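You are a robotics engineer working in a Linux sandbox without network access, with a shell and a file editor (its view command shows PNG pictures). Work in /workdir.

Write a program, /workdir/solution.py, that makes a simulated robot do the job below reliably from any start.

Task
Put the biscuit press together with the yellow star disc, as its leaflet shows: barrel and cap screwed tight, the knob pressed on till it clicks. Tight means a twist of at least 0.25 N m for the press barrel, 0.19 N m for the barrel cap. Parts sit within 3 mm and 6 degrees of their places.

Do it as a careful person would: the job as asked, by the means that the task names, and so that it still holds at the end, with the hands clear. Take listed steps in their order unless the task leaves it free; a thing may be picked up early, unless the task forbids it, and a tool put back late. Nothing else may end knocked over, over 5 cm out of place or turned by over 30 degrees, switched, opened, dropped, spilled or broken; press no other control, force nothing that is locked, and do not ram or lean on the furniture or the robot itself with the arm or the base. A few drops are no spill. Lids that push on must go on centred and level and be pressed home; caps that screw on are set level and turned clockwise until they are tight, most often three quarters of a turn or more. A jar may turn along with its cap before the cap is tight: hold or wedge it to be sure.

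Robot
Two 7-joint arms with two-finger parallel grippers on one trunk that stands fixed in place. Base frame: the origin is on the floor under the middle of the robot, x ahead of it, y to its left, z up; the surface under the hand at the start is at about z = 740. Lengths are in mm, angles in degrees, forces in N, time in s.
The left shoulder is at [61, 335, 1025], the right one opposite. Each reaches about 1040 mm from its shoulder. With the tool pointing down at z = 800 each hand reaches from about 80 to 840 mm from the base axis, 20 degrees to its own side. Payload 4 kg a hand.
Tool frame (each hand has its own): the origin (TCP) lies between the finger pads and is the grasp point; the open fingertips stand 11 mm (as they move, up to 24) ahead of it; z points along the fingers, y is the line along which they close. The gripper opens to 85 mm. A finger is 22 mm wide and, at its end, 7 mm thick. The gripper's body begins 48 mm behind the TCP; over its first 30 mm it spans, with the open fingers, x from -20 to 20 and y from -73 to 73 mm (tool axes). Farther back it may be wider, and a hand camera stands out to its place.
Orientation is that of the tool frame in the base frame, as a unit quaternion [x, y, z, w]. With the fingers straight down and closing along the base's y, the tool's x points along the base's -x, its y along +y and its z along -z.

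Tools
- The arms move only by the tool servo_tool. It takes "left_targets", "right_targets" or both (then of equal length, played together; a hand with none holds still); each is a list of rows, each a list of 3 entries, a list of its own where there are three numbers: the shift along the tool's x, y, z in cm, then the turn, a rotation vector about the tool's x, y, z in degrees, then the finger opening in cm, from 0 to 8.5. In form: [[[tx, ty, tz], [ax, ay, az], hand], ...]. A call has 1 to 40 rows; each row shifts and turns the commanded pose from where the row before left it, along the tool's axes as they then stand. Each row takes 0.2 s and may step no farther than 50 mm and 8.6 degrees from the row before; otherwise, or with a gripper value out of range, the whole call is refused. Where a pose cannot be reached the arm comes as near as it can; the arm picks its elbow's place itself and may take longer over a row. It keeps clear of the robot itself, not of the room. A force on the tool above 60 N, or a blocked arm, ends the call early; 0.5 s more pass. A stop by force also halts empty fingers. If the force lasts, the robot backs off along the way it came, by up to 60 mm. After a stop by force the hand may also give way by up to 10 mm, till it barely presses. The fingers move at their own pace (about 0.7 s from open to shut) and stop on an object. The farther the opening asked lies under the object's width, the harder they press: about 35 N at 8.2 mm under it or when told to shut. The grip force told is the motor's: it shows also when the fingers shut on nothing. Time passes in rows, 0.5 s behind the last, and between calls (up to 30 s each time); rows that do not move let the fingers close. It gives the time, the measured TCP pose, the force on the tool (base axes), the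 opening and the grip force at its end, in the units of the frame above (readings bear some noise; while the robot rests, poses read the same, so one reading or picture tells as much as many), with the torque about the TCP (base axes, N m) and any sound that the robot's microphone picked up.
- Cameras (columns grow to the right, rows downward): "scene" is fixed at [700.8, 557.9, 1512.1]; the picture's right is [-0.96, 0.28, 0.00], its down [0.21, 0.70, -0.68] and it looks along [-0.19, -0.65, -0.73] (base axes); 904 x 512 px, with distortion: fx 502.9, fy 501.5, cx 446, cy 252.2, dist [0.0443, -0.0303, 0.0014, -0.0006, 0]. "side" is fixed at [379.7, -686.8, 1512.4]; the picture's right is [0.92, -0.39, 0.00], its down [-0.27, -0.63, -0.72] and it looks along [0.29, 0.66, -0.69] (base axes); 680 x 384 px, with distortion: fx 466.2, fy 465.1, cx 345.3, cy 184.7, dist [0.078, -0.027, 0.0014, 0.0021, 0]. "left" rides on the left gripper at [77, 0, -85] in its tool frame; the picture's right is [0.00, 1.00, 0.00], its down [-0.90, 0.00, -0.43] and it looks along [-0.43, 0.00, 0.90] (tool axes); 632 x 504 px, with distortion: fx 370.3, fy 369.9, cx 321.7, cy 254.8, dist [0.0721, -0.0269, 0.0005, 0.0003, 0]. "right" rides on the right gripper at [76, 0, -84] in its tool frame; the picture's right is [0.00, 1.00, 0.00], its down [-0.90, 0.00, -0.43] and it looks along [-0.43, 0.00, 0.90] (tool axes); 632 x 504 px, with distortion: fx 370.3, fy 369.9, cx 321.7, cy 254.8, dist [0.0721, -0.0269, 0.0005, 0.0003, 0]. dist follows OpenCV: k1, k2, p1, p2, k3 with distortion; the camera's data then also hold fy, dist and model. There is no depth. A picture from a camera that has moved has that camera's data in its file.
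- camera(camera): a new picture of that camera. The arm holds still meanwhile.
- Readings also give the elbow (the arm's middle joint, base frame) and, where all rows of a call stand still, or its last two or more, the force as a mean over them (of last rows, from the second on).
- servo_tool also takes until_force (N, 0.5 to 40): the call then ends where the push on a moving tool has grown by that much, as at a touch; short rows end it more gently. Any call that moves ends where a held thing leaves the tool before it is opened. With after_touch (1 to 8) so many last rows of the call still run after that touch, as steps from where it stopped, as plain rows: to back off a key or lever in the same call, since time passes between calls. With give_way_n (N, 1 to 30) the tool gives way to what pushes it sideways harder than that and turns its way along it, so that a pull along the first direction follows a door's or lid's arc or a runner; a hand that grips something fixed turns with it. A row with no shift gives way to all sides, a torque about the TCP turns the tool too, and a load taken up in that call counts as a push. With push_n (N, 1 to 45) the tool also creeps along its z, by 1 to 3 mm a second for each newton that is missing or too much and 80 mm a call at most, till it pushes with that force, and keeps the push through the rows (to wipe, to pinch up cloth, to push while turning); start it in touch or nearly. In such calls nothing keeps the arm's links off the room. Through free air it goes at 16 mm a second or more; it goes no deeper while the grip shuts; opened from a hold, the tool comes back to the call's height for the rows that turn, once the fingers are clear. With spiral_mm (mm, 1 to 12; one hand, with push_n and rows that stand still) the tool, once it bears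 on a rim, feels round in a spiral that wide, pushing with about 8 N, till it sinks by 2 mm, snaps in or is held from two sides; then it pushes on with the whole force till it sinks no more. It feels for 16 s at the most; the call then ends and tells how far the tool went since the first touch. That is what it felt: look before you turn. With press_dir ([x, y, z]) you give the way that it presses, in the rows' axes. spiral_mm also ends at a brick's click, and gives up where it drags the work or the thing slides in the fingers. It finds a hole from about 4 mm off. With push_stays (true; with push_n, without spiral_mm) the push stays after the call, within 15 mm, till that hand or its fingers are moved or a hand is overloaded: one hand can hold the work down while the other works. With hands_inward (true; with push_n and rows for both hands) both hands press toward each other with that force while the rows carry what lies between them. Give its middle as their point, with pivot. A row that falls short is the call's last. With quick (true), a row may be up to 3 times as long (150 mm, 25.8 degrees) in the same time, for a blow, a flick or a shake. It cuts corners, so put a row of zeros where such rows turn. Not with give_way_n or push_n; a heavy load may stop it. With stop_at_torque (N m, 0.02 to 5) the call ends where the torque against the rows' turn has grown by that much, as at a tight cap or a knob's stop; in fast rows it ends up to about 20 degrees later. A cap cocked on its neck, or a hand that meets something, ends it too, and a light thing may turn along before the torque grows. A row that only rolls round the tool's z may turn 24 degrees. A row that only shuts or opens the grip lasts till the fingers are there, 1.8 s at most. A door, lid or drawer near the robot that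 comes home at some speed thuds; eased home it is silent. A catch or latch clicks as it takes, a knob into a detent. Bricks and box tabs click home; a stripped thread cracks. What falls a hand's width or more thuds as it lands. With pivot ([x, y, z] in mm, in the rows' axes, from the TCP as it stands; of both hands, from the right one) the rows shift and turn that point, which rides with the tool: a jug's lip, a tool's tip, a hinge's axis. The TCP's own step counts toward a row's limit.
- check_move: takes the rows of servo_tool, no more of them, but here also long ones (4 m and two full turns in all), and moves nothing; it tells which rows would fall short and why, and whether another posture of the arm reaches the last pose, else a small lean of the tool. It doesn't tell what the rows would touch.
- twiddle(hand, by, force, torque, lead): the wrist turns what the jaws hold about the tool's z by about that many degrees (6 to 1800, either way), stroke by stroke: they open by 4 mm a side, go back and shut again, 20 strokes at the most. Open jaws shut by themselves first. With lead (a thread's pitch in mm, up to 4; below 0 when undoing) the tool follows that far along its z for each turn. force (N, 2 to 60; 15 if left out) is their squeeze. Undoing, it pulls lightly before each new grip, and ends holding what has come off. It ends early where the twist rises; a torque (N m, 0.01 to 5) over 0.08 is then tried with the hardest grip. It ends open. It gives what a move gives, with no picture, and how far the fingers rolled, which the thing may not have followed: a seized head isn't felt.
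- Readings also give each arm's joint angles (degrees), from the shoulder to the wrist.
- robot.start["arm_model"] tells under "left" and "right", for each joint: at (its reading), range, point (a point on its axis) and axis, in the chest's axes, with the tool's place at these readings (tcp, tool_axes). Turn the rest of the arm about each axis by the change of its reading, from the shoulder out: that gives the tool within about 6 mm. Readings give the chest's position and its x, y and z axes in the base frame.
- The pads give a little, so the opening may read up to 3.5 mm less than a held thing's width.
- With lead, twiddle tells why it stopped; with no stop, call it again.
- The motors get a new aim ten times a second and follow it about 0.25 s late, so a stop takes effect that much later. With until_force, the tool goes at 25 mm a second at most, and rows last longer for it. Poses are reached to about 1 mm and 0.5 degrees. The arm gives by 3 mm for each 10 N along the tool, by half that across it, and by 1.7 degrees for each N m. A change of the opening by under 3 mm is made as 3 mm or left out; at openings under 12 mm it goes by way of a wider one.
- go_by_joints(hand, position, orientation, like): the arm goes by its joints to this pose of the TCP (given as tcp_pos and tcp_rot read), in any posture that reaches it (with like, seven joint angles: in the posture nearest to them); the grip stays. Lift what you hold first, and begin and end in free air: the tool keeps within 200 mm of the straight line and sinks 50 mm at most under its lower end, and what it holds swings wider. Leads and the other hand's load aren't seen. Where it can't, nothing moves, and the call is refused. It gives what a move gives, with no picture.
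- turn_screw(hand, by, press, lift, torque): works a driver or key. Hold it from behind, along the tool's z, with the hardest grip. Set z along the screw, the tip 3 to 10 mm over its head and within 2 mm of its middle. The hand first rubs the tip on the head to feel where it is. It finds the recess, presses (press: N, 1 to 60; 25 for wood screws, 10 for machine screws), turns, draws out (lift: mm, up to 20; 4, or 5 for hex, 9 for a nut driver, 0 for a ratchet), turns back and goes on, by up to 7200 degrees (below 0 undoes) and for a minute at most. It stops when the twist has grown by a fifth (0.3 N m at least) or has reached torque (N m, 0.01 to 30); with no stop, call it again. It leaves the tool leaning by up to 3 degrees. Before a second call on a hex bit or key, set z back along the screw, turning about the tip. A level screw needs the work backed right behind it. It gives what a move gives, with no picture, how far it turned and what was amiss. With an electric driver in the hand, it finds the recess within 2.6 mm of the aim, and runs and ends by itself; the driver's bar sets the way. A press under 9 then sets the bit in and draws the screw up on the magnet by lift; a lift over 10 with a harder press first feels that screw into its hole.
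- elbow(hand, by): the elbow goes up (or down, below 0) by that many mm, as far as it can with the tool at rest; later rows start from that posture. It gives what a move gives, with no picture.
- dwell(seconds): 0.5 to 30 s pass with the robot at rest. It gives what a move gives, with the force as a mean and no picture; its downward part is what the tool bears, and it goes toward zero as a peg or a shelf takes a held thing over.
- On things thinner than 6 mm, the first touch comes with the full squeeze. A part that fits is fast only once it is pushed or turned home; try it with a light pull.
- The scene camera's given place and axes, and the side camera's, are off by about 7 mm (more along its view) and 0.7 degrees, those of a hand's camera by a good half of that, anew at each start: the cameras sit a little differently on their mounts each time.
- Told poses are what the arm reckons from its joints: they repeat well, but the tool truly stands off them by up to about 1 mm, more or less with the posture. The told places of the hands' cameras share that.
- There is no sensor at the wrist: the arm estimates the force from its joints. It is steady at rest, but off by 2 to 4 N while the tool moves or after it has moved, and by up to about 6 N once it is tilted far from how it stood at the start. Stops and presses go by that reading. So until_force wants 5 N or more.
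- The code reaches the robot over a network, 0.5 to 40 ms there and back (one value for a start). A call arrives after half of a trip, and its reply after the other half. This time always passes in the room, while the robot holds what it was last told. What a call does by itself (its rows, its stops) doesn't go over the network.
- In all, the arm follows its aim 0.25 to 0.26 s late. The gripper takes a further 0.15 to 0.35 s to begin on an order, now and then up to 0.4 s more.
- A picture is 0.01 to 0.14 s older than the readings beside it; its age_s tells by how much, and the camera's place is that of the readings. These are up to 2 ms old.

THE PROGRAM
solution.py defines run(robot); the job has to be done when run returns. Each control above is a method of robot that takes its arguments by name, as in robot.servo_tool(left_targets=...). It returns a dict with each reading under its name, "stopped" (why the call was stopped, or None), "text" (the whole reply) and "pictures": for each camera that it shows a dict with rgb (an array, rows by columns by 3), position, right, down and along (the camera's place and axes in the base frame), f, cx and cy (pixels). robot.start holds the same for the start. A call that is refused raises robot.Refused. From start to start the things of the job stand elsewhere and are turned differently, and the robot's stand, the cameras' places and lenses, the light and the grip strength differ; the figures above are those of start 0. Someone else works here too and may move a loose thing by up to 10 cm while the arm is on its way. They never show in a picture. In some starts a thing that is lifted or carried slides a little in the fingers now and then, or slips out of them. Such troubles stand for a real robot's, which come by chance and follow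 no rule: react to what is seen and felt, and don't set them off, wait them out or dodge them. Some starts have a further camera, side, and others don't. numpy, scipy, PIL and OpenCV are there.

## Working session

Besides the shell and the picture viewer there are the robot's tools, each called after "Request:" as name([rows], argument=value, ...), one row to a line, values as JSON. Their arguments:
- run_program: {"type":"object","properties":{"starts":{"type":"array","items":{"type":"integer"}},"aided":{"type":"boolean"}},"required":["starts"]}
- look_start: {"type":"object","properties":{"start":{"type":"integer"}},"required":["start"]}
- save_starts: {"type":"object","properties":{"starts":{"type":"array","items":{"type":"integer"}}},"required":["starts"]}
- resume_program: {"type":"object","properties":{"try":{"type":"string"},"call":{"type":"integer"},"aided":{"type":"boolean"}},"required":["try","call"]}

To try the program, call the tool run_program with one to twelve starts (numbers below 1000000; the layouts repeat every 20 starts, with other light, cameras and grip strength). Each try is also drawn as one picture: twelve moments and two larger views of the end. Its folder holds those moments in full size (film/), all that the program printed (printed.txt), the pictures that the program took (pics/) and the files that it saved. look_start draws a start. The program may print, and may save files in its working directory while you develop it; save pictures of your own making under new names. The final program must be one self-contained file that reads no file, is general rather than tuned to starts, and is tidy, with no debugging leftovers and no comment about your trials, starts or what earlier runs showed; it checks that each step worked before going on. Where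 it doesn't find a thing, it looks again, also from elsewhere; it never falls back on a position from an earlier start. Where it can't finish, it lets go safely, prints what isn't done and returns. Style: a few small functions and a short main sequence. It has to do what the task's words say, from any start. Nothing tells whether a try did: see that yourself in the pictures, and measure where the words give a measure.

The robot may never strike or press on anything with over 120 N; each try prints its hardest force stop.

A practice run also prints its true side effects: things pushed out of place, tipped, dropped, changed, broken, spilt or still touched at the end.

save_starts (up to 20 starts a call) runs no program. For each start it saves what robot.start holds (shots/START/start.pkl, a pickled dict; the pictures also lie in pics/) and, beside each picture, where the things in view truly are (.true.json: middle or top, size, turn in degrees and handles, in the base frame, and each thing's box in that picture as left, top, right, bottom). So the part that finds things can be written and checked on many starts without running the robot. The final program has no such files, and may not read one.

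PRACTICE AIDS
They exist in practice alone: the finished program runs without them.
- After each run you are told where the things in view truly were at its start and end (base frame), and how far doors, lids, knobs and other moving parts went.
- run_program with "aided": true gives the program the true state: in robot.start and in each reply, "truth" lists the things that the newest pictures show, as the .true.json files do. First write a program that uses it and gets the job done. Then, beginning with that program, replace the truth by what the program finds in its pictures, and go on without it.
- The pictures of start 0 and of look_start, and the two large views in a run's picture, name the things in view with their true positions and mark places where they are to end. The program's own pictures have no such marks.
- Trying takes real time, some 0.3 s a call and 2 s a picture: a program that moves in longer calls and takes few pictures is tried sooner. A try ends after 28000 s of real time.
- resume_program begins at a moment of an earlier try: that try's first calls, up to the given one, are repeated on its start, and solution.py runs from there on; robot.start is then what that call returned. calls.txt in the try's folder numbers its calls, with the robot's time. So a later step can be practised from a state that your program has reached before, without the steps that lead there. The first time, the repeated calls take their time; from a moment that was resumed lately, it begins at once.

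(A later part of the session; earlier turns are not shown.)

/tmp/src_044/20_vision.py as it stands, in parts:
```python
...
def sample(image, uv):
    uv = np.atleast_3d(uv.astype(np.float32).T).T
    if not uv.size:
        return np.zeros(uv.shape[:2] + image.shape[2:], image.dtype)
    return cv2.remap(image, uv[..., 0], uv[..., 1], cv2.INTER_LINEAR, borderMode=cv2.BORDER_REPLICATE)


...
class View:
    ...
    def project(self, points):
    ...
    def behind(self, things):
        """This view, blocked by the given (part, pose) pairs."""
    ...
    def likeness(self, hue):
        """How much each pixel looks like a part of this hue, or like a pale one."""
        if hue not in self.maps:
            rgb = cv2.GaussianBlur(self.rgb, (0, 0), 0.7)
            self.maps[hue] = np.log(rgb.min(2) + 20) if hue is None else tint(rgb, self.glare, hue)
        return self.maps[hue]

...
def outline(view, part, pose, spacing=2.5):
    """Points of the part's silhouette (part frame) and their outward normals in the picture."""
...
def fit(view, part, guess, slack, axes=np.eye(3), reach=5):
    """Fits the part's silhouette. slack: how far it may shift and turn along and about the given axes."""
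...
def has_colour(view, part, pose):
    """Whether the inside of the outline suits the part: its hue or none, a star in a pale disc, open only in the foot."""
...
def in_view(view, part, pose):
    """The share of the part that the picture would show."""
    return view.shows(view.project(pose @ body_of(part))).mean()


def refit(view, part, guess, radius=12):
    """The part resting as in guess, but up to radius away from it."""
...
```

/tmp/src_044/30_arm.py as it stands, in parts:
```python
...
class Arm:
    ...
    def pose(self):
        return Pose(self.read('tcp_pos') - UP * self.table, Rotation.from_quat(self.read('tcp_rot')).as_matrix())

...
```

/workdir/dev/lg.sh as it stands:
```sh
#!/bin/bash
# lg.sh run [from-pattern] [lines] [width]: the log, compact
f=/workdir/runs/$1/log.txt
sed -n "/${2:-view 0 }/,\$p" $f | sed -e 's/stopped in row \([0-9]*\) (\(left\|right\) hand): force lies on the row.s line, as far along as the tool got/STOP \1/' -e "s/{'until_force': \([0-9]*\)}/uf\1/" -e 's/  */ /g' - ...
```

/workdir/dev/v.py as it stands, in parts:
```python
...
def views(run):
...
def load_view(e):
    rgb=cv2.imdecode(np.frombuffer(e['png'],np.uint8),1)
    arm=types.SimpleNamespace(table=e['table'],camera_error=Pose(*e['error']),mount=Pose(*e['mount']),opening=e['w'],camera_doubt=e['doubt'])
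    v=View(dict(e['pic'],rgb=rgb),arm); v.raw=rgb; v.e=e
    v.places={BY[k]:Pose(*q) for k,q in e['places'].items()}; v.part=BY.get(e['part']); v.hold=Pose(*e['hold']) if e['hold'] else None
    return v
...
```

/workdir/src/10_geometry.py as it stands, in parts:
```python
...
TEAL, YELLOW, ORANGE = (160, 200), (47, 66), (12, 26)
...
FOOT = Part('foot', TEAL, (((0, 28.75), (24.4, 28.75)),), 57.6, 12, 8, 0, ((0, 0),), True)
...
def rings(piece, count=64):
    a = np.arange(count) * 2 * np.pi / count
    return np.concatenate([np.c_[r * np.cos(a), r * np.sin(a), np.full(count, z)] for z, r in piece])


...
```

Request:
run_program(starts=[131,135,139,140,141,142], aided=true)

```text
start 131: the program ran to its end; ended at 879 s after 538 calls; force stops 0; side effects: none; picture: runs/045_start131/film.png
truly, at the start (base frame, mm): biscuit press foot middle [642.0, -32.0, 752.0], turned -14.0 degrees; yellow star disc middle [522.0, -308.0, 761.0], turned 66.0 degrees; press plunger middle [723.0, 11.0, 813.0], turned 103.0 degrees; press barrel middle [440.0, -138.0, 763.0], turned -31.0 degrees; barrel cap middle [644.0, 69.0, 750.0], turned -82.0 degrees; plunger knob middle [700.0, -237.0, 754.0], turned 106.0 degrees; pressing block middle [530.0, 285.0, 752.0], turned 90.0 degrees; pink flower disc middle [450.0, -277.0, 761.0], turned 66.0 degrees; pressing block middle [620.0, 285.0, 752.0], turned 90.0 degrees; disc rest middle [522.0, -308.0, 749.0], turned 156.0 degrees; green clover disc middle [593.0, -339.0, 761.0], turned 66.0 degrees; strainer plate middle [540.0, 390.0, 748.0], turned 90.0 degrees; thrust collar middle [705.0, 285.0, 744.0], turned 90.0 degrees; pressing plate middle [660.0, 390.0, 753.0], turned 90.0 degrees
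truly, at the end (base frame, mm): biscuit press foot middle [474.0, -2.0, 752.0], turned -6.0 degrees; yellow star disc middle [474.0, -2.0, 754.0], turned 67.0 degrees; press plunger middle [473.0, -2.0, 830.0], turned 52.0 degrees; press barrel middle [474.0, -2.0, 814.0], turned 119.0 degrees; barrel cap middle [474.0, -2.0, 872.0], turned -34.0 degrees; plunger knob middle [473.0, -2.0, 909.0], turned -158.0 degrees; strainer plate middle [540.0, 390.0, 748.0], turned 90.0 degrees; green clover disc middle [593.0, -339.0, 761.0], turned 66.0 degrees; pink flower disc middle [450.0, -277.0, 761.0], turned 66.0 degrees; disc rest middle [522.0, -308.0, 749.0], turned 156.0 degrees; pressing block middle [530.0, 285.0, 752.0], turned 90.0 degrees; pressing block middle [620.0, 285.0, 752.0], turned 90.0 degrees; thrust collar middle [705.0, 285.0, 744.0], turned 90.0 degrees
truly, parts that move: brown carton back top flap turns from 90 (shut) to 0 (open) degrees: 0 at the start, 0 to 0 on the way, 0 at the end
dropped foot [536.  -7.  52.]
Trouble: the foot slipped out of the fingers.
dropped yellow disc [ 527. -206.  100.]
Trouble: the yellow disc slipped out of the fingers.
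Trouble: the yellow disc is not between the fingers.
dropped plunger [634.  23. 252.]
Trouble: the plunger slipped out of the fingers.
Trouble: the plunger is not between the fingers.
dropped cap [530.  34. 211.]
Trouble: the cap slipped out of the fingers.
dropped knob [ 579. -113.  168.]
Trouble: the knob slipped out of the fingers.
The press is put together.
t=879 calls=538 views=89 cpu=68

start 135: the program ran to its end; ended at 894 s after 536 calls; force stops 0; side effects: none; picture: runs/045_start135/film.png
truly, at the start (base frame, mm): biscuit press foot middle [635.0, 23.0, 752.0], turned 68.0 degrees; yellow star disc middle [614.0, -368.0, 761.0], turned 66.0 degrees; press plunger middle [764.0, -122.0, 813.0], turned -178.0 degrees; press barrel middle [620.0, -151.0, 763.0], turned -37.0 degrees; barrel cap middle [507.0, -159.0, 750.0], turned 81.0 degrees; plunger knob middle [523.0, 51.0, 754.0], turned 121.0 degrees; pink flower disc middle [543.0, -336.0, 761.0], turned 66.0 degrees; disc rest middle [614.0, -368.0, 749.0], turned 156.0 degrees; green clover disc middle [686.0, -399.0, 761.0], turned 66.0 degrees; pressing block middle [580.0, 285.0, 752.0], turned 90.0 degrees; pressing block middle [670.0, 285.0, 752.0], turned 90.0 degrees; strainer plate middle [590.0, 390.0, 748.0], turned 90.0 degrees
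truly, at the end (base frame, mm): biscuit press foot middle [406.0, 3.0, 752.0], turned 119.0 degrees; yellow star disc middle [405.0, 2.0, 754.0], turned -45.0 degrees; press plunger middle [406.0, 3.0, 830.0], turned -29.0 degrees; press barrel middle [406.0, 3.0, 814.0], turned 103.0 degrees; barrel cap middle [406.0, 3.0, 872.0], turned 149.0 degrees; plunger knob middle [406.0, 3.0, 909.0], turned 125.0 degrees; pink flower disc middle [543.0, -337.0, 761.0], turned 66.0 degrees; strainer plate middle [590.0, 390.0, 748.0], turned 90.0 degrees; disc rest middle [614.0, -368.0, 749.0], turned 156.0 degrees; green clover disc middle [685.0, -400.0, 761.0], turned 66.0 degrees; pressing block middle [580.0, 285.0, 752.0], turned 90.0 degrees; pressing plate middle [710.0, 390.0, 753.0], turned 90.0 degrees; pressing block middle [670.0, 285.0, 752.0], turned 90.0 degrees
dropped foot [400.  -1.  50.]
Trouble: the foot slipped out of the fingers.
dropped yellow disc [ 569. -281.   75.]
Trouble: the yellow disc slipped out of the fingers.
Trouble: the yellow disc slipped out of the fingers.
Trouble: the yellow disc slipped out of the fingers.
Trouble: the left arm was stopped: stopped in row 7 (left hand): the force on the tool changed by as much as was asked; the commanded pose now lies on the row's line, as far along as the tool got.
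Trouble: the fingers did not close on the yellow disc.
dropped plunger [668. -71. 231.]
Trouble: the plunger slipped out of the fingers.
dropped cap [475. -17. 179.]
Trouble: the cap slipped out of the fingers.
dropped knob [501.  38. 138.]
Trouble: the knob slipped out of the fingers.
The press is put together.
t=894 calls=536 views=87 cpu=87

start 139: the program ran to its end; ended at 1116 s after 727 calls; force stops 0; side effects: bp cap on the floor; picture: runs/045_start139/film.png
truly, at the start (base frame, mm): biscuit press foot middle [582.0, -16.0, 752.0], turned -180.0 degrees; yellow star disc middle [581.0, -219.0, 761.0], turned 122.0 degrees; press plunger middle [552.0, -100.0, 813.0], turned -84.0 degrees; press barrel middle [638.0, 259.0, 763.0], turned 161.0 degrees; barrel cap middle [434.0, -52.0, 750.0], turned 84.0 degrees; plunger knob middle [589.0, 84.0, 754.0], turned -12.0 degrees; pink flower disc middle [515.0, -261.0, 761.0], turned 122.0 degrees; disc rest middle [581.0, -219.0, 749.0], turned -148.0 degrees; green clover disc middle [647.0, -178.0, 761.0], turned 122.0 degrees; pressing block middle [530.0, 435.0, 752.0], turned 90.0 degrees; pressing block middle [620.0, 435.0, 752.0], turned 90.0 degrees; thrust collar middle [705.0, 435.0, 744.0], turned 90.0 degrees; biscuit press leaflet middle [869.0, -229.0, 873.0], turned -92.0 degrees; carton leaflet middle [886.0, 230.0, 873.0], turned 90.0 degrees; strainer plate middle [540.0, 540.0, 748.0], turned 90.0 degrees
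truly, at the end (base frame, mm): biscuit press foot middle [435.0, 101.0, 752.0], turned -154.0 degrees; yellow star disc middle [436.0, 101.0, 754.0], turned 116.0 degrees; press plunger middle [435.0, 101.0, 830.0], turned -119.0 degrees; press barrel middle [435.0, 101.0, 814.0], turned 136.0 degrees; barrel cap middle [205.0, -771.0, 10.0], turned -111.0 degrees; plunger knob middle [589.0, 84.0, 754.0], turned -12.0 degrees; pressing block middle [530.0, 435.0, 752.0], turned 90.0 degrees; strainer plate middle [540.0, 540.0, 748.0], turned 90.0 degrees; pressing block middle [620.0, 435.0, 752.0], turned 90.0 degrees; pressing plate middle [660.0, 540.0, 753.0], turned 90.0 degrees; pink flower disc middle [515.0, -261.0, 761.0], turned 122.0 degrees; thrust collar middle [705.0, 435.0, 744.0], turned 90.0 degrees; disc rest middle [581.0, -219.0, 749.0], turned -148.0 degrees
dropped foot [441. 102.  51.]
Trouble: the foot slipped out of the fingers.
dropped yellow disc [ 584. -215.  225.]
Trouble: the yellow disc slipped out of the fingers.
dropped plunger [525. -24. 236.]
Trouble: the plunger slipped out of the fingers.
dropped cap [371.  84. 210.]
Trouble: the cap slipped out of the fingers.
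Trouble: the foot is no longer where it was.
Trouble: the cap slipped out of the fingers.
Trouble: the cap is nowhere to be seen.
Trouble: the cap is nowhere to be seen.
Trouble: the cap is nowhere to be seen.
Trouble: the cap is nowhere to be seen.
Trouble: the cap is nowhere to be seen.
Trouble: the cap is nowhere to be seen.
Trouble: the cap is nowhere to be seen.
Not done: cap, knob.
t=1116 calls=727 views=142 cpu=121

start 140: the program ran to its end; ended at 702 s after 457 calls; force stops 0; side effects: none; picture: runs/045_start140/film.png
truly, at the start (base frame, mm): biscuit press foot middle [582.0, -317.0, 752.0], turned -86.0 degrees; yellow star disc middle [625.0, -225.0, 761.0], turned 90.0 degrees; press plunger middle [691.0, 64.0, 813.0], turned -171.0 degrees; press barrel middle [503.0, -102.0, 763.0], turned 157.0 degrees; barrel cap middle [651.0, 244.0, 750.0], turned 109.0 degrees; plunger knob middle [511.0, 40.0, 754.0], turned 77.0 degrees; pink flower disc middle [547.0, -225.0, 761.0], turned 90.0 degrees; disc rest middle [625.0, -225.0, 749.0], turned -180.0 degrees; pressing block middle [530.0, 385.0, 752.0], turned 90.0 degrees; pressing block middle [620.0, 385.0, 752.0], turned 90.0 degrees; green clover disc middle [703.0, -225.0, 761.0], turned 90.0 degrees; thrust collar middle [705.0, 385.0, 744.0], turned 90.0 degrees; strainer plate middle [540.0, 490.0, 748.0], turned 90.0 degrees; biscuit press leaflet middle [845.0, -260.0, 873.0], turned -89.0 degrees; pressing plate middle [660.0, 490.0, 753.0], turned 90.0 degrees; carton leaflet middle [886.0, 180.0, 873.0], turned 90.0 degrees
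truly, at the end (base frame, mm): biscuit press foot middle [503.0, -161.0, 769.0], turned 84.0 degrees; yellow star disc middle [625.0, -225.0, 761.0], turned 90.0 degrees; press plunger middle [691.0, 64.0, 813.0], turned -171.0 degrees; press barrel middle [512.0, -79.0, 764.0], turned 67.0 degrees; barrel cap middle [651.0, 244.0, 750.0], turned 109.0 degrees; plunger knob middle [511.0, 40.0, 754.0], turned 77.0 degrees; strainer plate middle [540.0, 490.0, 748.0], turned 90.0 degrees; pressing block middle [530.0, 385.0, 752.0], turned 90.0 degrees; pressing block middle [620.0, 385.0, 752.0], turned 90.0 degrees; pressing plate middle [660.0, 490.0, 753.0], turned 90.0 degrees; pink flower disc middle [547.0, -225.0, 761.0], turned 89.0 degrees; thrust collar middle [705.0, 385.0, 744.0], turned 90.0 degrees; disc rest middle [625.0, -225.0, 749.0], turned -180.0 degrees
dropped foot [ 508. -189.  125.]
Trouble: the foot slipped out of the fingers.
Trouble: the foot is nowhere to be seen.
Trouble: the foot is nowhere to be seen.
Trouble: the foot is nowhere to be seen.
Trouble: the foot is nowhere to be seen.
Trouble: the foot is nowhere to be seen.
Trouble: the foot is nowhere to be seen.
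Trouble: the foot is nowhere to be seen.
Trouble: the foot is nowhere to be seen.
Trouble: the foot is nowhere to be seen.
Not done: yellow disc, barrel, plunger, cap, knob.
t=702 calls=457 views=114 cpu=70

start 141: the program ran to its end; ended at 868 s after 492 calls; force stops 0; side effects: none; picture: runs/045_start141/film.png
truly, at the start (base frame, mm): biscuit press foot middle [612.0, -165.0, 752.0], turned 78.0 degrees; yellow star disc middle [681.0, -310.0, 761.0], turned 81.0 degrees; press plunger middle [687.0, -221.0, 813.0], turned -102.0 degrees; press barrel middle [437.0, -1.0, 763.0], turned 48.0 degrees; barrel cap middle [617.0, -8.0, 750.0], turned -42.0 degrees; plunger knob middle [763.0, -28.0, 754.0], turned 108.0 degrees; pink flower disc middle [604.0, -298.0, 761.0], turned 81.0 degrees; disc rest middle [681.0, -310.0, 749.0], turned 171.0 degrees; green clover disc middle [758.0, -322.0, 761.0], turned 81.0 degrees
truly, at the end (base frame, mm): biscuit press foot middle [542.0, 123.0, 752.0], turned 22.0 degrees; yellow star disc middle [543.0, 123.0, 754.0], turned 104.0 degrees; press plunger middle [542.0, 123.0, 830.0], turned 31.0 degrees; press barrel middle [542.0, 123.0, 814.0], turned -114.0 degrees; barrel cap middle [542.0, 123.0, 872.0], turned -31.0 degrees; plunger knob middle [542.0, 123.0, 909.0], turned 110.0 degrees; strainer plate middle [590.0, 440.0, 748.0], turned 90.0 degrees; pressing block middle [580.0, 335.0, 752.0], turned 90.0 degrees; pink flower disc middle [604.0, -298.0, 761.0], turned 81.0 degrees; pressing plate middle [710.0, 440.0, 753.0], turned 90.0 degrees; pressing block middle [670.0, 335.0, 752.0], turned 90.0 degrees; disc rest middle [681.0, -310.0, 749.0], turned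 171.0 degrees; green clover disc middle [758.0, -322.0, 761.0], turned 81.0 degrees; thrust collar middle [755.0, 335.0, 744.0], turned 90.0 degrees
dropped foot [400. 163.  49.]
Trouble: the foot slipped out of the fingers.
dropped yellow disc [518.  45. 200.]
Trouble: the yellow disc slipped out of the fingers.
dropped plunger [ 629. -133.  211.]
Trouble: the plunger slipped out of the fingers.
dropped cap [562.  36. 205.]
Trouble: the cap slipped out of the fingers.
dropped knob [606.  29. 168.]
Trouble: the knob slipped out of the fingers.
The press is put together.
t=868 calls=492 views=76 cpu=66

start 142: the program ran to its end; ended at 776 s after 452 calls; force stops 0; side effects: none; picture: runs/045_start142/film.png
truly, at the start (base frame, mm): biscuit press foot middle [650.0, 178.0, 752.0], turned -165.0 degrees; yellow star disc middle [588.0, -277.0, 761.0], turned 92.0 degrees; press plunger middle [780.0, -49.0, 813.0], turned -141.0 degrees; press barrel middle [630.0, -71.0, 763.0], turned 177.0 degrees; barrel cap middle [656.0, -180.0, 750.0], turned -167.0 degrees; plunger knob middle [735.0, -206.0, 754.0], turned -171.0 degrees; pressing block middle [580.0, 335.0, 752.0], turned 90.0 degrees; pink flower disc middle [510.0, -280.0, 761.0], turned 92.0 degrees; pressing block middle [670.0, 335.0, 752.0], turned 90.0 degrees; strainer plate middle [590.0, 440.0, 748.0], turned 90.0 degrees; disc rest middle [588.0, -277.0, 749.0], turned -178.0 degrees; green clover disc middle [666.0, -274.0, 761.0], turned 92.0 degrees; pressing plate middle [710.0, 440.0, 753.0], turned 90.0 degrees; thrust collar middle [755.0, 335.0, 744.0], turned 90.0 degrees
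truly, at the end (base frame, mm): biscuit press foot middle [444.0, 5.0, 752.0], turned 161.0 degrees; yellow star disc middle [443.0, 5.0, 754.0], turned 113.0 degrees; press plunger middle [444.0, 4.0, 830.0], turned 142.0 degrees; press barrel middle [444.0, 5.0, 814.0], turned -111.0 degrees; barrel cap middle [444.0, 5.0, 872.0], turned 140.0 degrees; plunger knob middle [444.0, 4.0, 909.0], turned -104.0 degrees; strainer plate middle [590.0, 440.0, 748.0], turned 90.0 degrees; pressing block middle [580.0, 335.0, 752.0], turned 90.0 degrees; pink flower disc middle [510.0, -280.0, 761.0], turned 92.0 degrees; disc rest middle [588.0, -277.0, 749.0], turned -178.0 degrees; pressing plate middle [710.0, 440.0, 753.0], turned 90.0 degrees; pressing block middle [670.0, 335.0, 752.0], turned 90.0 degrees; green clover disc middle [666.0, -274.0, 761.0], turned 92.0 degrees; thrust collar middle [755.0, 335.0, 744.0], turned 90.0 degrees
truly, parts that move: brown carton back top flap turns from 90 (shut) to 0 (open) degrees: 0 at the start, 0 to 0 on the way, 0 at the end; brown carton left top flap turns from 90 (shut) to 0 (open) degrees: 0 at the start, 0 to 0 on the way, 0 at the end
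dropped foot [459.   2.  50.]
Trouble: the foot slipped out of the fingers.
dropped yellow disc [434. -41. 100.]
Trouble: the yellow disc slipped out of the fingers.
dropped plunger [536.  40. 303.]
Trouble: the plunger slipped out of the fingers.
dropped cap [558. -87. 150.]
Trouble: the cap slipped out of the fingers.
dropped knob [ 629. -136.  140.]
Trouble: the knob slipped out of the fingers.
The press is put together.
t=776 calls=452 views=69 cpu=67
```

```bash
cd /workdir; dev/lg.sh 045_start139 'DROPPED cap' 75 200 | grep -v "^ *[0-9.]* c[0-9]* view" | cut -c1-200
```

```text
 564.8 c365 DROPPED cap
 565.9 c366 . L 1 [371.3 84.2 209.7] yaw 105 lean 8.2 w 48.4 F [-0.6, -1.6, 0.3] J [44 22 4 98 4 67 33] ez 674 
 565.9 c366 TROUBLE in insert the cap slipped out of the fingers
 565.9 c366 > withdraw 
 565.9 c366 = lose LOST cap [370.7 86.7 0. ]
 567.0 c367 . L 1 [371.3 84.2 209.7] yaw 105 lean 8.2 w 62.4 F [-0.6, -1.7, 0.2] J [44 22 4 98 4 67 33] ez 674 
 567.7 c368 . L 1 [371.3 84.2 209.6] yaw 105 lean 8.2 w 62.4 F [-0.6, -1.7, 0.3] J [44 22 4 98 4 67 33] ez 674 
 569.2 c369 . L 5 [373.2 75.4 273.7] yaw 105 lean 8.2 w 62.4 F [-0.5, -0.4, -0.3] J [45 20 3 89 4 78 33] ez 681 
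 569.2 c369 > survey 
 569.2 c370 = choose look over the table price 1 of 110/110
 570.4 c371 . L 3 [376.4 57.1 299.9] yaw 100 lean 0.2 w 85.2 F [-1.0, -0.2, 0.6] J [42 16 2 89 0 75 40] ez 690 
 574.4 c373 . L 13 [439.5 500. 274.4] yaw 120 lean 0.1 w 85.2 F [0.1, -0.1, -0.3] J [-4 17 27 94 -8 71 93] ez 686 
 575.2 c374 . L elbow 0 {'by': 300} [439.6 499.7 274.5] yaw 120 lean 0.1 w 85.2 F [0.1, -0.1, -0.3] J [-4 17 27 94 -8 71 93] ez 686 left hand out of reach, approached as far as the arm can: row 1
 575.2 c375 = choose look over the table price 5 of 65/65
 578.1 c376 . R 11 [ 634.9 -207.9 299.3] yaw -100 lean 0.2 w 85.2 F [0.7, -0.5, -0.9] J [ 8 41 -11 48 7 91 64] ez 602 
 578.1 c378 = choose look over the table price 5 of 107/107
 582.1 c379 . R 13 [357.2 128.3 299. ] yaw -80 lean 0.4 w 85.2 F [0.9, -1.9, -1.2] J [ 48 35 -19 60 11 86 36] ez 629 
 582.1 c380 = survey knob [588.8 83.7 0. ] ax [0. 0. 1.]; foot [435.2 100.8 0. ] ax [0. 0. 1.]; cap [363.8 99.3 0. ] ax [0. 0. 1.] clutter 529
 582.1 c380 > fit_part cap
 582.1 c380 > place_foot 
 582.1 c380 > insert cap
 582.1 c380 > pick cap
 582.1 c381 = choose take the cap price 22 of 99/504
 585.6 c382 . R 9 [358.8 103.2 74.3] yaw -30 lean 25.6 w 85.2 F [0.2, 0.0, -0.7] J [ 60 48 -16 87 44 60 51] ez 567 
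 585.6 c383 = see cap [364.4 99.5 0. ] score 0.95 share 1.00 err [1.4 0.5 0. ] true [363.0, 99.0, 750.0] tilt 0 yaw 94.0
 586.7 c384 . R 2 [358.6 102.9 48.2] yaw -30 lean 26.2 w 85.2 F [-0.3, -0.8, -1.3] J [ 61 51 -15 88 45 58 48] ez 552 
 588.6 c385 . R 7 uf10 [358.9 102.8 20. ] yaw -30 lean 26.1 w 85.2 F [-0.1, -0.6, 0.1] J [ 62 54 -14 88 47 56 47] ez 535 
 588.6 c386 = see cap [365. 99. 0.] score 0.80 share 1.00 err [ 2. -0. 0.] true [363.0, 99.0, 750.0] tilt 0 yaw 94.0
 591.8 c387 . R 1 [359.3 104.2 22.6] yaw -30 lean 26.1 w 56.0 F [-1.1, -0.1, 2.4] J [ 62 53 -14 88 47 56 47] ez 537 
 592.6 c388 . R 1 [359.3 104.2 22.6] yaw -30 lean 26.1 w 56.0 F [-1.4, 0.0, 2.2] J [ 62 53 -14 88 47 56 47] ez 537 
 593.7 c389 . R 3 [359.2 102.6 45.2] yaw -30 lean 26.1 w 56.0 F [0.1, -1.4, -2.2] J [ 61 51 -15 88 45 58 49] ez 550 
 593.7 c390 = choose bring the cap to the press price 25 of 26/48
 596.5 c391 . R 11 [360.4 102. 212. ] yaw -60 lean 26.1 w 56.0 F [0.9, -0.7, -1.7] J [ 61 46 -14 62 29 92 45] ez 579 
 596.5 c392 = lose LOST foot [436.2 101. 0. ]
 596.5 c392 > measure_hold 
 596.5 c392 = measure_hold cap moved [1.4 0.7 0.6] (underside [1.4 0.7 0.6]) turned [ 0.6 0.5 -0.3] scores 0.96 err [ 1.5 -0. 0. ] true [363.0, 97.0, 938.0] tilt 0 yaw 64.0
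 596.5 c392 TROUBLE in see the foot is no longer where it was
 596.5 c392 > withdraw 
 598.4 c393 . R 5 [360.6 101.2 277.1] yaw -60 lean 26.1 w 56.0 F [-0.5, -0.3, -1.1] J [ 61 43 -14 54 29 101 49] ez 591 
 598.4 c393 > survey 
 602.0 c394 . R 17 [ 431.9 -455.9 272.9] yaw -115 lean 1.5 w 48.4 F [0.1, -1.0, -0.6] J [-5 13 16 99 -3 68 87] ez 695 heard: thud, thud | stopped in row 15 (right hand): the held thing left the tool; 
 602.0 c394 TROUBLE in choose the cap slipped out of the fingers
 602.0 c394 > withdraw 
 602.0 c394 = lose LOST cap [ 434.9 -452.5 0. ]
 602.0 c394 > survey 
 602.0 c395 = choose look over the table price 1 of 62/62
 604.0 c396 . R 7 [ 464.2 -438.6 299.9] yaw -160 lean 0.3 w 85.2 F [-0.8, -2.3, -0.8] J [ 1 16 22 89 -6 76 41] ez 688 
 604.0 c398 = choose look over the table price 4 of 65/65
 606.8 c399 . R 10 [ 634.6 -208.1 301. ] yaw -100 lean 0.1 w 85.2 F [-0.5, -0.2, -0.4] J [14 40 6 49 -4 91 70] ez 606 
 610.5 c401 . R 11 [ 440.3 -501.7 273.9] yaw -120 lean 0.5 w 85.2 F [0.3, 0.4, -1.7] J [-14 16 14 94 -4 70 89] ez 688 
 610.5 c402 = choose look over the table price 7 of 73/73
 613.7 c403 . L 13 [606. 109.5 300. ] yaw 40 lean 0.2 w 85.2 F [-0.8, 0.2, 0.0] J [ 23 41 2 48 -1 91 119] ez 603 
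 613.7 c405 = choose look over the table price 4 of 109/109
 616.5 c406 . L 8 [464.8 -85.8 300. ] yaw 60 lean 0.1 w 85.2 F [0.2, -0.8, -0.2] J [48 39 5 51 -3 90 76] ez 611 
 616.5 c408 = choose look over the table price 3 of 111/111
 619.8 c409 . L 6 [419.3 71.5 298.4] yaw 60 lean 0.4 w 85.2 F [0.2, -0.9, 0.6] J [40 19 7 85 -2 76 87] ez 683 
 619.8 c411 = choose look over the table price 14 of 37/37
 622.9 c412 . L 10 [678.3 46.8 274.4] yaw 120 lean 29.6 w 85.2 F [-0.2, -1.1, 0.0] J [ 22 38 12 67 -33 59 60] ez 618 
 627.2 c414 . L 15 [441.5 501. 272.2] yaw 120 lean 0.4 w 85.2 F [-1.1, -2.8, 0.4] J [-4 18 28 94 -9 71 94] ez 685 
 628.1 c415 . L elbow 0 {'by': 300} [441.8 500.7 272.1] yaw 120 lean 0.4 w 85.2 F [-1.1, -2.7, 0.4] J [-4 18 28 94 -9 71 94] ez 685 left hand out of reach, approached as far as the arm can: row 1
 628.1 c416 = choose look over the table price 8 of 64/64
 630.0 c417 . R 6 [ 555.9 -372.2 299.6] yaw -120 lean 0.4 w 85.2 F [-0.7, -1.4, -0.7] J [ 2 26 12 74 -5 80 69] ez 661 
```

```bash
cd /workdir; dev/lg.sh 045_start135 'DROPPED yellow' 125 230 | grep -v "^ *[0-9.]* c[0-9]* view" | sed -e 's/ J \[.*ez [0-9]*//' | grep -v "> place_foot\|> fit_part\|> insert" | cut -c1-200
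```

```text
 152.4 c98 DROPPED yellow disc
 153.7 c99 . R 1 [ 569. -280.9 73.6] yaw 171 lean 6.3 w 36.8 F [0.2, -0.5, 1.7] 
 153.7 c99 TROUBLE in insert the yellow disc slipped out of the fingers
 153.7 c99 > withdraw 
 153.7 c99 = lose LOST yellow disc [ 566.6 -280.4 0. ]
 155.2 c100 . R 1 [ 569. -281. 73.7] yaw 171 lean 6.3 w 50.8 F [0.2, -0.5, 1.7] 
 155.9 c101 . R 1 [ 569. -281. 73.7] yaw 171 lean 6.3 w 50.8 F [0.1, -0.5, 1.6] 
 157.4 c102 . R 5 [ 576.1 -283.3 138.6] yaw 171 lean 6.3 w 50.8 F [-1.9, 0.1, -0.7] 
 157.4 c102 > survey 
 157.4 c103 = choose look over the table price 2 of 68/68
 159.7 c104 . R 8 [ 592.3 -261.5 299. ] yaw -140 lean 0.3 w 84.8 F [-0.9, 0.2, 0.1] 
 159.7 c106 = choose look over the table price 8 of 65/65
 164.8 c107 . R 20 [ 624. -270.6 299.4] yaw 80 lean 0.3 w 84.8 F [1.2, 0.4, -1.3] 
 166.0 c108 . R elbow 0 {'by': 300} [ 623.8 -270.5 299.3] yaw 80 lean 0.1 w 84.8 F [0.5, 0.1, -0.6] right hand out of reach, approached as far as the arm can: row 1
 166.0 c110 = choose look over the table price 9 of 64/64
 168.6 c111 . R 6 [ 621.4 -427.6 279.6] yaw 100 lean 15.3 w 84.8 F [-1.7, -0.5, 0.2] 
 168.6 c112 = survey barrel [ 667. -187.3 23.4] ax [-0.8 0.6 0. ]; cap [ 507.9 -160.8 -0. ] ax [0. 0. 1.]; knob [520.7 49.2 0. ] ax [0. 0. 1.]; plunger [ 762.4 -121.7 0. ] ax [0. 0. 1.]; foot [399.1 2
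 168.6 c112 > pick yellow disc
 168.6 c113 = choose take the yellow disc price 54 of 667/2016
 173.2 c114 . R 11 [ 607.5 -315. 89.4] yaw 160 lean 19.3 w 62.8 F [-0.2, 0.3, 1.1] 
 173.2 c115 = see yellow disc [ 602.8 -324.7 6.5] score 0.94 share 1.00 err [ 0.1 -1.1 -0.5] true [603.0, -323.0, 749.0] tilt 18 yaw 70.0
 174.6 c116 . R 2 [ 605.4 -318.8 55.4] yaw 160 lean 17.7 w 62.8 F [0.6, -0.6, 0.0] 
 176.5 c117 . R 7 uf10 [ 606. -318.2 28. ] yaw 160 lean 17.3 w 62.8 F [-0.1, 0.6, 2.6] 
 176.5 c118 = see yellow disc [ 602.3 -324.8 6.5] score 0.88 share 1.00 err [-0.4 -1.2 -0.5] true [603.0, -323.0, 749.0] tilt 18 yaw 70.0
 177.9 c119 . R 1 [ 606.4 -317.8 28.9] yaw 160 lean 17.4 w 46.8 F [1.0, 1.4, 4.2] 
 178.6 c120 . R 1 [ 606.4 -317.8 28.9] yaw 160 lean 17.4 w 46.8 F [1.0, 1.4, 4.2] 
 179.7 c121 . R 3 [ 606.2 -318.3 52.8] yaw 160 lean 17.2 w 46.8 F [0.3, -0.7, 0.9] 
 179.7 c121 > set_down right
 179.7 c122 = choose set the yellow disc down price 31 of 128/144
 182.7 c123 . R 22 [521.7 -93. 98.2] yaw -155 lean 9.7 w 36.8 F [-1.0, 0.5, 0.7] stopped in row 10 (right hand): the held thing left the tool; the commanded pose is now the measured one
 182.7 c123 TROUBLE in set_down the yellow disc slipped out of the fingers
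 182.7 c123 > withdraw 
 182.7 c123 = lose LOST yellow disc [519.3 -97. 0. ]
 183.8 c124 . R 1 [521.8 -93.2 98.4] yaw -155 lean 9.7 w 50.8 F [-0.7, 0.4, 0.5] 
 184.5 c125 . R 1 [521.8 -93.3 98.3] yaw -155 lean 9.7 w 50.8 F [-0.7, 0.4, 0.5] 
 186.0 c126 . R 5 [526.2 -83.3 162.4] yaw -155 lean 9.7 w 50.8 F [-1.2, -0.3, 0.9] 
 186.0 c126 > survey 
 186.0 c127 = choose look over the table price 2 of 99/99
 187.9 c128 . R 6 [535.8 -69.8 299.9] yaw -120 lean 0.3 w 84.8 F [0.3, -0.5, 0.8] 
 187.9 c130 = choose look over the table price 4 of 65/65
 190.7 c131 . R 6 [ 634.8 -209.3 298.1] yaw -100 lean 0.3 w 84.8 F [-0.4, -0.2, 0.1] 
 190.7 c133 = choose look over the table price 5 of 89/89
 195.3 c134 . R 12 [ 510.3 -118.5 299.4] yaw -20 lean 0.3 w 84.8 F [0.4, 1.0, -0.7] 
 196.8 c135 . R elbow 0 {'by': 300} [ 510.3 -118.5 299.5] yaw -20 lean 0.2 w 84.8 F [-0.6, 1.7, -0.3] right hand out of reach, approached as far as the arm can: row 1
 196.8 c136 = survey barrel [ 666. -187.5 23.4] ax [-0.8 0.6 0. ]; cap [ 506.9 -161.3 -0. ] ax [0. 0. 1.]; knob [522.9 48.7 0. ] ax [0. 0. 1.]; plunger [ 763.2 -123. 0. ] ax [0. 0. 1.]; foot [399.1 2.
 196.8 c136 > pick yellow disc
 196.8 c137 = choose take the yellow disc price 35 of 610/2016
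 203.8 c138 . R 20 [ 536.8 -122.4 82.4] yaw -158 lean 14.2 w 62.8 F [0.0, -0.9, 0.6] 
 203.8 c139 = see yellow disc [ 537.3 -128.9 9.5] score 0.91 share 0.95 err [ 0.7 -0.3 1.6] true [537.0, -128.0, 750.0] tilt 21 yaw -159.0
 205.4 c140 . R 2 [ 537.6 -125.9 53.2] yaw -159 lean 8.5 w 62.8 F [-1.0, 0.3, 0.9] 
 207.3 c141 . R 7 uf10 [ 537. -126.9 24.6] yaw -159 lean 8.6 w 62.8 F [-0.7, 0.1, -0.4] 
 207.3 c142 = see yellow disc [ 537.3 -129.1 9.5] score 0.94 share 0.84 err [ 0.7 -0.6 1.6] true [537.0, -128.0, 750.0] tilt 21 yaw -159.0
 209.3 c143 . R 1 [ 536.4 -126.7 25.2] yaw -159 lean 8.8 w 46.8 F [-0.3, 0.5, 0.0] 
 210.0 c144 . R 1 [ 536.4 -126.7 25.2] yaw -159 lean 8.8 w 46.8 F [-0.3, 0.5, -0.1] 
 211.1 c145 . R 3 [ 536.7 -126.8 50. ] yaw -159 lean 8.8 w 46.8 F [0.3, 1.0, -0.9] 
 211.1 c145 > set_down right
 211.1 c146 = choose set the yellow disc down price 37 of 103/144
 216.6 c147 . R 24 [423. 177.2 49.6] yaw -40 lean 16.3 w 35.7 F [0.8, -0.5, 2.1] stopped in row 24 (right hand): the held thing left the tool; the commanded pose is now the measured one
 216.6 c147 TROUBLE in set_down the yellow disc slipped out of the fingers
 216.6 c147 > withdraw 
 216.6 c147 = lose LOST yellow disc [419.5 180.2 0. ]
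 217.6 c148 . R 1 [423. 177.3 49.7] yaw -40 lean 16.3 w 49.6 F [0.8, -0.6, 2.2] 
 218.3 c149 . R 1 [423. 177.3 49.7] yaw -40 lean 16.3 w 49.6 F [0.7, -0.6, 2.1] 
 219.8 c150 . R 5 [436.3 165.6 111.8] yaw -40 lean 16.3 w 49.6 F [-0.4, 0.8, 0.4] 
 219.8 c150 > survey 
 224.4 c151 . R 20 [ 441.6 -500.4 274. ] yaw -120 lean 0.4 w 49.6 F [0.2, 0.4, -0.2] 
 224.4 c152 = choose look over the table price 4 of 98/98
 227.1 c153 . L 11 [435.9 154.2 299.5] yaw 120 lean 0.3 w 85.3 F [0.3, 1.0, -0.8] 
 227.9 c154 . L elbow 0 {'by': 300} [435.9 154. 299.5] yaw 120 lean 0.3 w 85.3 F [0.1, 1.0, -0.7] left hand out of reach, approached as far as the arm can: row 1
 231.5 c156 . L 11 [439.5 501.3 273.1] yaw 120 lean 0.2 w 85.3 F [-0.3, -0.7, -0.2] 
 231.5 c157 = choose look over the table price 5 of 65/65
 234.4 c158 . R 11 [ 636. -208.4 300.4] yaw -100 lean 0.1 w 85.3 F [-1.4, 1.8, 1.6] 
 237.7 c160 . R 11 [ 440.5 -501.4 273.7] yaw -120 lean 0.3 w 85.3 F [-0.9, -1.0, -0.3] 
 237.7 c161 = choose look over the table price 7 of 99/99
 241.2 c162 . L 15 [460.7 192.1 299.4] yaw -140 lean 0.1 w 85.3 F [0.4, 0.3, 0.1] 
 241.2 c163 = survey barrel [ 666.2 -186.2 23.4] ax [-0.8 0.6 0. ]; cap [ 506.7 -160.1 -0. ] ax [0. 0. 1.]; knob [523.8 53.6 0. ] ax [0. 0. 1.]; plunger [ 763.4 -122.8 0. ] ax [0. 0. 1.]; foot [399.9 
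 241.2 c163 > pick yellow disc
 241.2 c164 = choose take the yellow disc price 13 of 1435/2016
 246.6 c165 . L 10 [442.1 176.1 82. ] yaw 160 lean 19.0 w 63.2 F [-0.2, -0.3, -0.7] 
 246.6 c166 = see yellow disc [434. 176. -0.] score 0.98 share 1.00 err [-1. 1. 0.2] true [435.0, 175.0, 742.0] tilt 0 yaw -24.0
 247.9 c167 . L 3 [437.1 175. 43.7] yaw 160 lean 16.1 w 63.2 F [0.0, -0.8, -0.3] 
 250.5 c168 . L 7 uf10 [438.5 174.8 20. ] yaw 160 lean 15.6 w 65.1 F [0.0, -0.5, -1.6] STOP 7
 250.5 c168 TROUBLE in pick the left arm was stopped: stopped in row 7 (left hand): the force on the tool changed by as much as was asked; the commanded pose now lies on the row's line, as far along a
 250.5 c168 > withdraw 
 252.1 c169 . L 1 [438.2 174.7 19.9] yaw 160 lean 15.6 w 79.2 F [-0.6, 0.0, -0.8] 
 252.8 c170 . L 1 [438.3 174.7 20. ] yaw 160 lean 15.6 w 79.2 F [-0.6, 0.1, -0.7] 
 254.2 c171 . L 5 [455. 168.8 82.7] yaw 160 lean 16.0 w 79.2 F [-0.2, -1.2, -0.1] 
 254.2 c171 > pick yellow disc
 257.5 c172 . L 12 [438.4 499.8 274.9] yaw 120 lean 0.4 w 79.2 F [0.6, -0.5, 0.9] 
 258.9 c173 . L elbow 0 {'by': 300} [438.5 499.3 274.5] yaw 120 lean 0.3 w 79.2 F [0.8, 0.0, 1.6] left hand out of reach, approached as far as the arm can: row 1
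 258.9 c174 = choose take the yellow disc price 13 of 266/504
 263.6 c175 . R 20 [432.9 176.2 76.4] yaw -150 lean 0.2 w 62.4 F [-1.3, 0.2, 1.6] 
 263.6 c176 = see yellow disc [435.1 173.5 -0. ] score 1.00 share 1.00 err [ 0.1 -1.5 0.2] true [435.0, 175.0, 742.0] tilt 0 yaw -24.0
 264.6 c177 . R 2 [435.8 173.4 49.7] yaw -150 lean 0.3 w 62.4 F [-1.9, 1.2, -0.1] 
 266.6 c178 . R 7 uf10 [435.2 173.5 22.5] yaw -150 lean 0.2 w 62.4 F [-1.2, 0.2, 0.4] 
 266.6 c179 = see yellow disc [434.6 173.3 -0. ] score 0.92 share 1.00 err [-0.4 -1.7 0.2] true [435.0, 175.0, 742.0] tilt 0 yaw -24.0
 268.4 c180 . R 1 [435.7 174.7 26.9] yaw -150 lean 0.3 w 37.2 F [-1.6, 0.0, -0.9] stopped in row 1 (right hand): the held thing left the tool; the commanded pose is now the measured one
```

```bash
cd /workdir; grep -n "view" runs/045_start139/log.txt | awk '$2>590 && $2<600'; cd dev; export OMP_NUM_THREADS=1; n=$(grep "596.5 c392.*view" ../runs/045_start139/log.txt | awk '{print $4}'); echo $n; python3 v.py 045_start139 $n $((n+1))
```

```text
523: 596.5 c392      view 57 right
57
```

View /workdir/dev/m1.png

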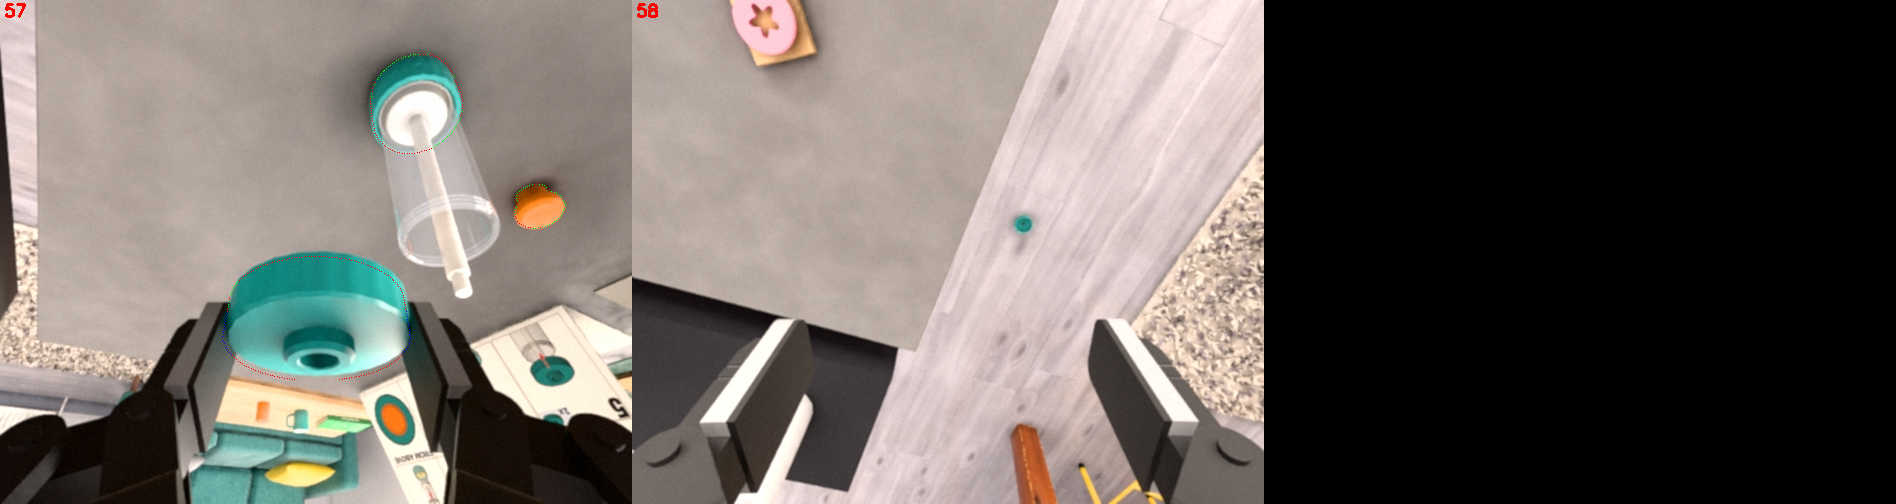

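```bash
cd /workdir/dev; export OMP_NUM_THREADS=1; cat load.py | head -30; python3 - <<'E'
from v import *
e=pickle.load(open('/workdir/runs/045_start139/views.pkl','rb'))[57]
v=load_view(e); pose=v.places[FOOT]
model=FOOT._replace(veil=(((27, 22), (132, 23.4)),))
pv=v.behind([(v.part,v.tool@v.hold)])
print(in_view(pv,model,pose))
s=refit(pv,model,pose,15); print(s.score,s.share,s.pose.p-pose.p)
f=fit(pv,model,pose,[10,10,.8,0,0,0]); print(f.score,f.pose.p-pose.p,has_colour(pv,model,f.pose))
points, normal = outline(pv, model, f.pose)
within = pv.project(f.pose @ points) - 2.5 * normal
print(np.percentile(sample(pv.likeness(TEAL), within),[10,30,50,70]))
inner, rim = (pv.project(f.pose @ rings([ring])) for ring in ((30, 15), (24.4, 26.5)))
teal = pv.likeness(TEAL) * (pv.rgb.max(2) + 25)
print(np.percentile(sample(teal,inner),[10,20,50,90]),np.percentile(sample(teal,rim),[10,40,60,90]))
E
```

```text
import glob,sys,types
sys.path.insert(0,'/workdir/dev')
S=types.ModuleType('S')
exec(compile(''.join(open(f).read() for f in sorted(glob.glob('/workdir/src/[0-9]*.py'))),'/workdir/dev/all.py','exec'),S.__dict__)
open('/workdir/dev/all.py','w').write(''.join(open(f).read() for f in sorted(glob.glob('/workdir/src/[0-9]*.py'))))
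globals().update({k:v for k,v in S.__dict__.items() if not k.startswith('__')})
np.set_printoptions(precision=2,suppress=True,linewidth=200)
NAMES={'foot':'biscuit press foot','yellow disc':'yellow star disc','barrel':'press barrel','plunger':'press plunger','cap':'barrel cap','knob':'plunger knob'}
def truth_of(tr,part):
    for t in tr if isinstance(tr,list) else tr['things']:
        if t['name']==NAMES[part.name]: return t
def view_of(e,fix=None):
    tool=Pose(np.array(e['p'])-UP*740,Rotation.from_quat(e['q']).as_matrix())
    arm=types.SimpleNamespace(table=740,camera_error=fix or Pose([0,0,0]),mount=tool.inv()@camera_pose(e['pic'],740),opening=e['w'],camera_doubt=0 if fix else 5)
    v=View(e['pic'],arm); v.raw=e['pic']['rgb']; return v
def overlay(v,items,crop=None,k=1,mask=True):
    im=v.raw[...,::-1].copy()
    if mask: im[(v.clear==0)]=im[(v.clear==0)]*0.7+np.array([60,0,0])
    x0=y0=0
    if crop is not None:
        uv=np.concatenate([v.project(p@body_of(part)) for part,p in items]); x0,y0=np.maximum(uv.min(0)-crop,0).astype(int); x1,y1=np.maximum(uv.max(0)+crop,[x0+5,y0+5]).astype(int); im=im[y0:y1,x0:x1]
        if im.size==0: return np.zeros((10,10,3),np.uint8)
    im=cv2.resize(im,None,fx=k,fy=k,interpolation=cv2.INTER_CUBIC)
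    for part,p in items:
        pts,n,e,seen,sharp=edges(v,part,p,2); uv=v.project(p@pts); good=sharp&(np.abs(misfit(v,p,pts,n,e))<1)
        for q,g,s in zip(uv,good,seen):
            cv2.circle(im,tuple(int(round(a)) for a in (q-[x0,y0]+0.5)*k-0.5),1 if k>1 else 0,(0,255,0) if g else (0,0,255) if s else (255,0,0),-1)
    return im
1.0
0.0 1.0 [-0.82 -0.62  0.  ]
0.9893617021276596 [-0.82 -0.62  0.82] False
[0.44 0.49 0.5  0.5 ]
[44.81 63.48 72.92 82.16] [ 73.64 103.32 110.28 120.63]
```

```bash
cd /workdir/dev; export OMP_NUM_THREADS=1 OPENBLAS_NUM_THREADS=1; cat t25.py t26.py; ls /tmp/*.pkl | head -30
```

```text
# refit scores over all logged close views
from v import *
import glob,sys,pickle
from multiprocessing import Pool
def job(run):
    rows=[]
    try: E=pickle.load(open(f'/workdir/runs/{run}/views.pkl','rb'))
    except Exception: return rows
    for e in E:
        if e['doubt'] or not e['truth']: continue
        v=load_view(e)
        t=Table.__new__(Table); t.places=v.places; t.fitted=[BY[n] for n in e['fitted']]; t.fallen=set()
        arm=types.SimpleNamespace(part=v.part,hold=v.hold)
        for part,pose in v.places.items():
            if sys.argv[2:] and part.name not in sys.argv[2:]: continue
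            tr=truth_of(e['truth'],part)
            if not tr or np.linalg.norm(pose.p-v.camera.p)>380: continue
            c=np.array(tr['centre'])-UP*740
            if np.linalg.norm(middle_of(part,pose)-c)>6 or not at_rest(part,pose): continue
            held=[(arm.part, v.tool @ arm.hold)] if arm.part else []
            if in_view(v.behind(held),part,pose)<0.7: continue
            u=t.unblocked(v,arm,part,pose); m=t.model(part)
            s=refit(u,m,pose,8)
            rows.append(dict(run=run,n=e['n'],part='press' if m.veil else m.name,score=s.score,share=s.share,err=(middle_of(part,s.pose)-c)[:2],im=overlay(u,[(m,s.pose)],15,2) if s.score<0.7 else None))
    return rows
if __name__=='__main__':
    runs=[r.split('/')[-1] for k in (24,30,31,32,33,34,35,36) for r in sorted(glob.glob('/workdir/runs/0%d_*'%k))]
    runs=list({r.split('start')[1]:r for r in runs}.values())
    with Pool(2) as p: R=sum(p.map(job,runs,chunksize=1),[])
    pickle.dump(R,open(f'/tmp/{sys.argv[1]}.pkl','wb'))
    for name in sorted({r['part'] for r in R}):
        r=[x for x in R if x['part']==name and x['share']>0.3]; sc=np.array([x['score'] for x in r]); er=np.array([np.linalg.norm(x['err']) for x in r if x['score']>0.6])
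        print('%-12s n %4d <.3 %3d <.6 %3d <.7 %3d <.8 %3d mean %.3f err'%(name,len(r),(sc<.3).sum(),(sc<.6).sum(),(sc<.7).sum(),(sc<.8).sum(),sc.mean()),np.percentile(er,[50,90,99]))
import pickle,sys,mont
R=pickle.load(open(f'/tmp/{sys.argv[1]}.pkl','rb'))
b=[x for x in sorted(R,key=lambda x:(x['part'],x['score'])) if x['im'] is not None and x['score']<float(sys.argv[2]) and x['share']>0.3]
print(len(b))
mont.mont([x['im'] for x in b[:48]],'/workdir/dev/m1.png',8,200,200,['%s/%d %.2f'%(x['run'].replace('_start','s')[1:],x['n'],x['score']) for x in b])
/tmp/base.pkl
/tmp/c0.pkl
/tmp/cA.pkl
/tmp/cB.pkl
/tmp/cC.pkl
/tmp/cD.pkl
/tmp/cE.pkl
/tmp/cF.pkl
/tmp/cG.pkl
/tmp/cH1.2.pkl
/tmp/cH1.5.pkl
/tmp/cH2.pkl
/tmp/cI.pkl
/tmp/cJ.pkl
/tmp/cK.pkl
/tmp/cL.pkl
/tmp/cM.pkl
/tmp/d1.pkl
/tmp/disc.pkl
/tmp/held.pkl
/tmp/knob.pkl
/tmp/rows.pkl
/tmp/rows2.pkl
```

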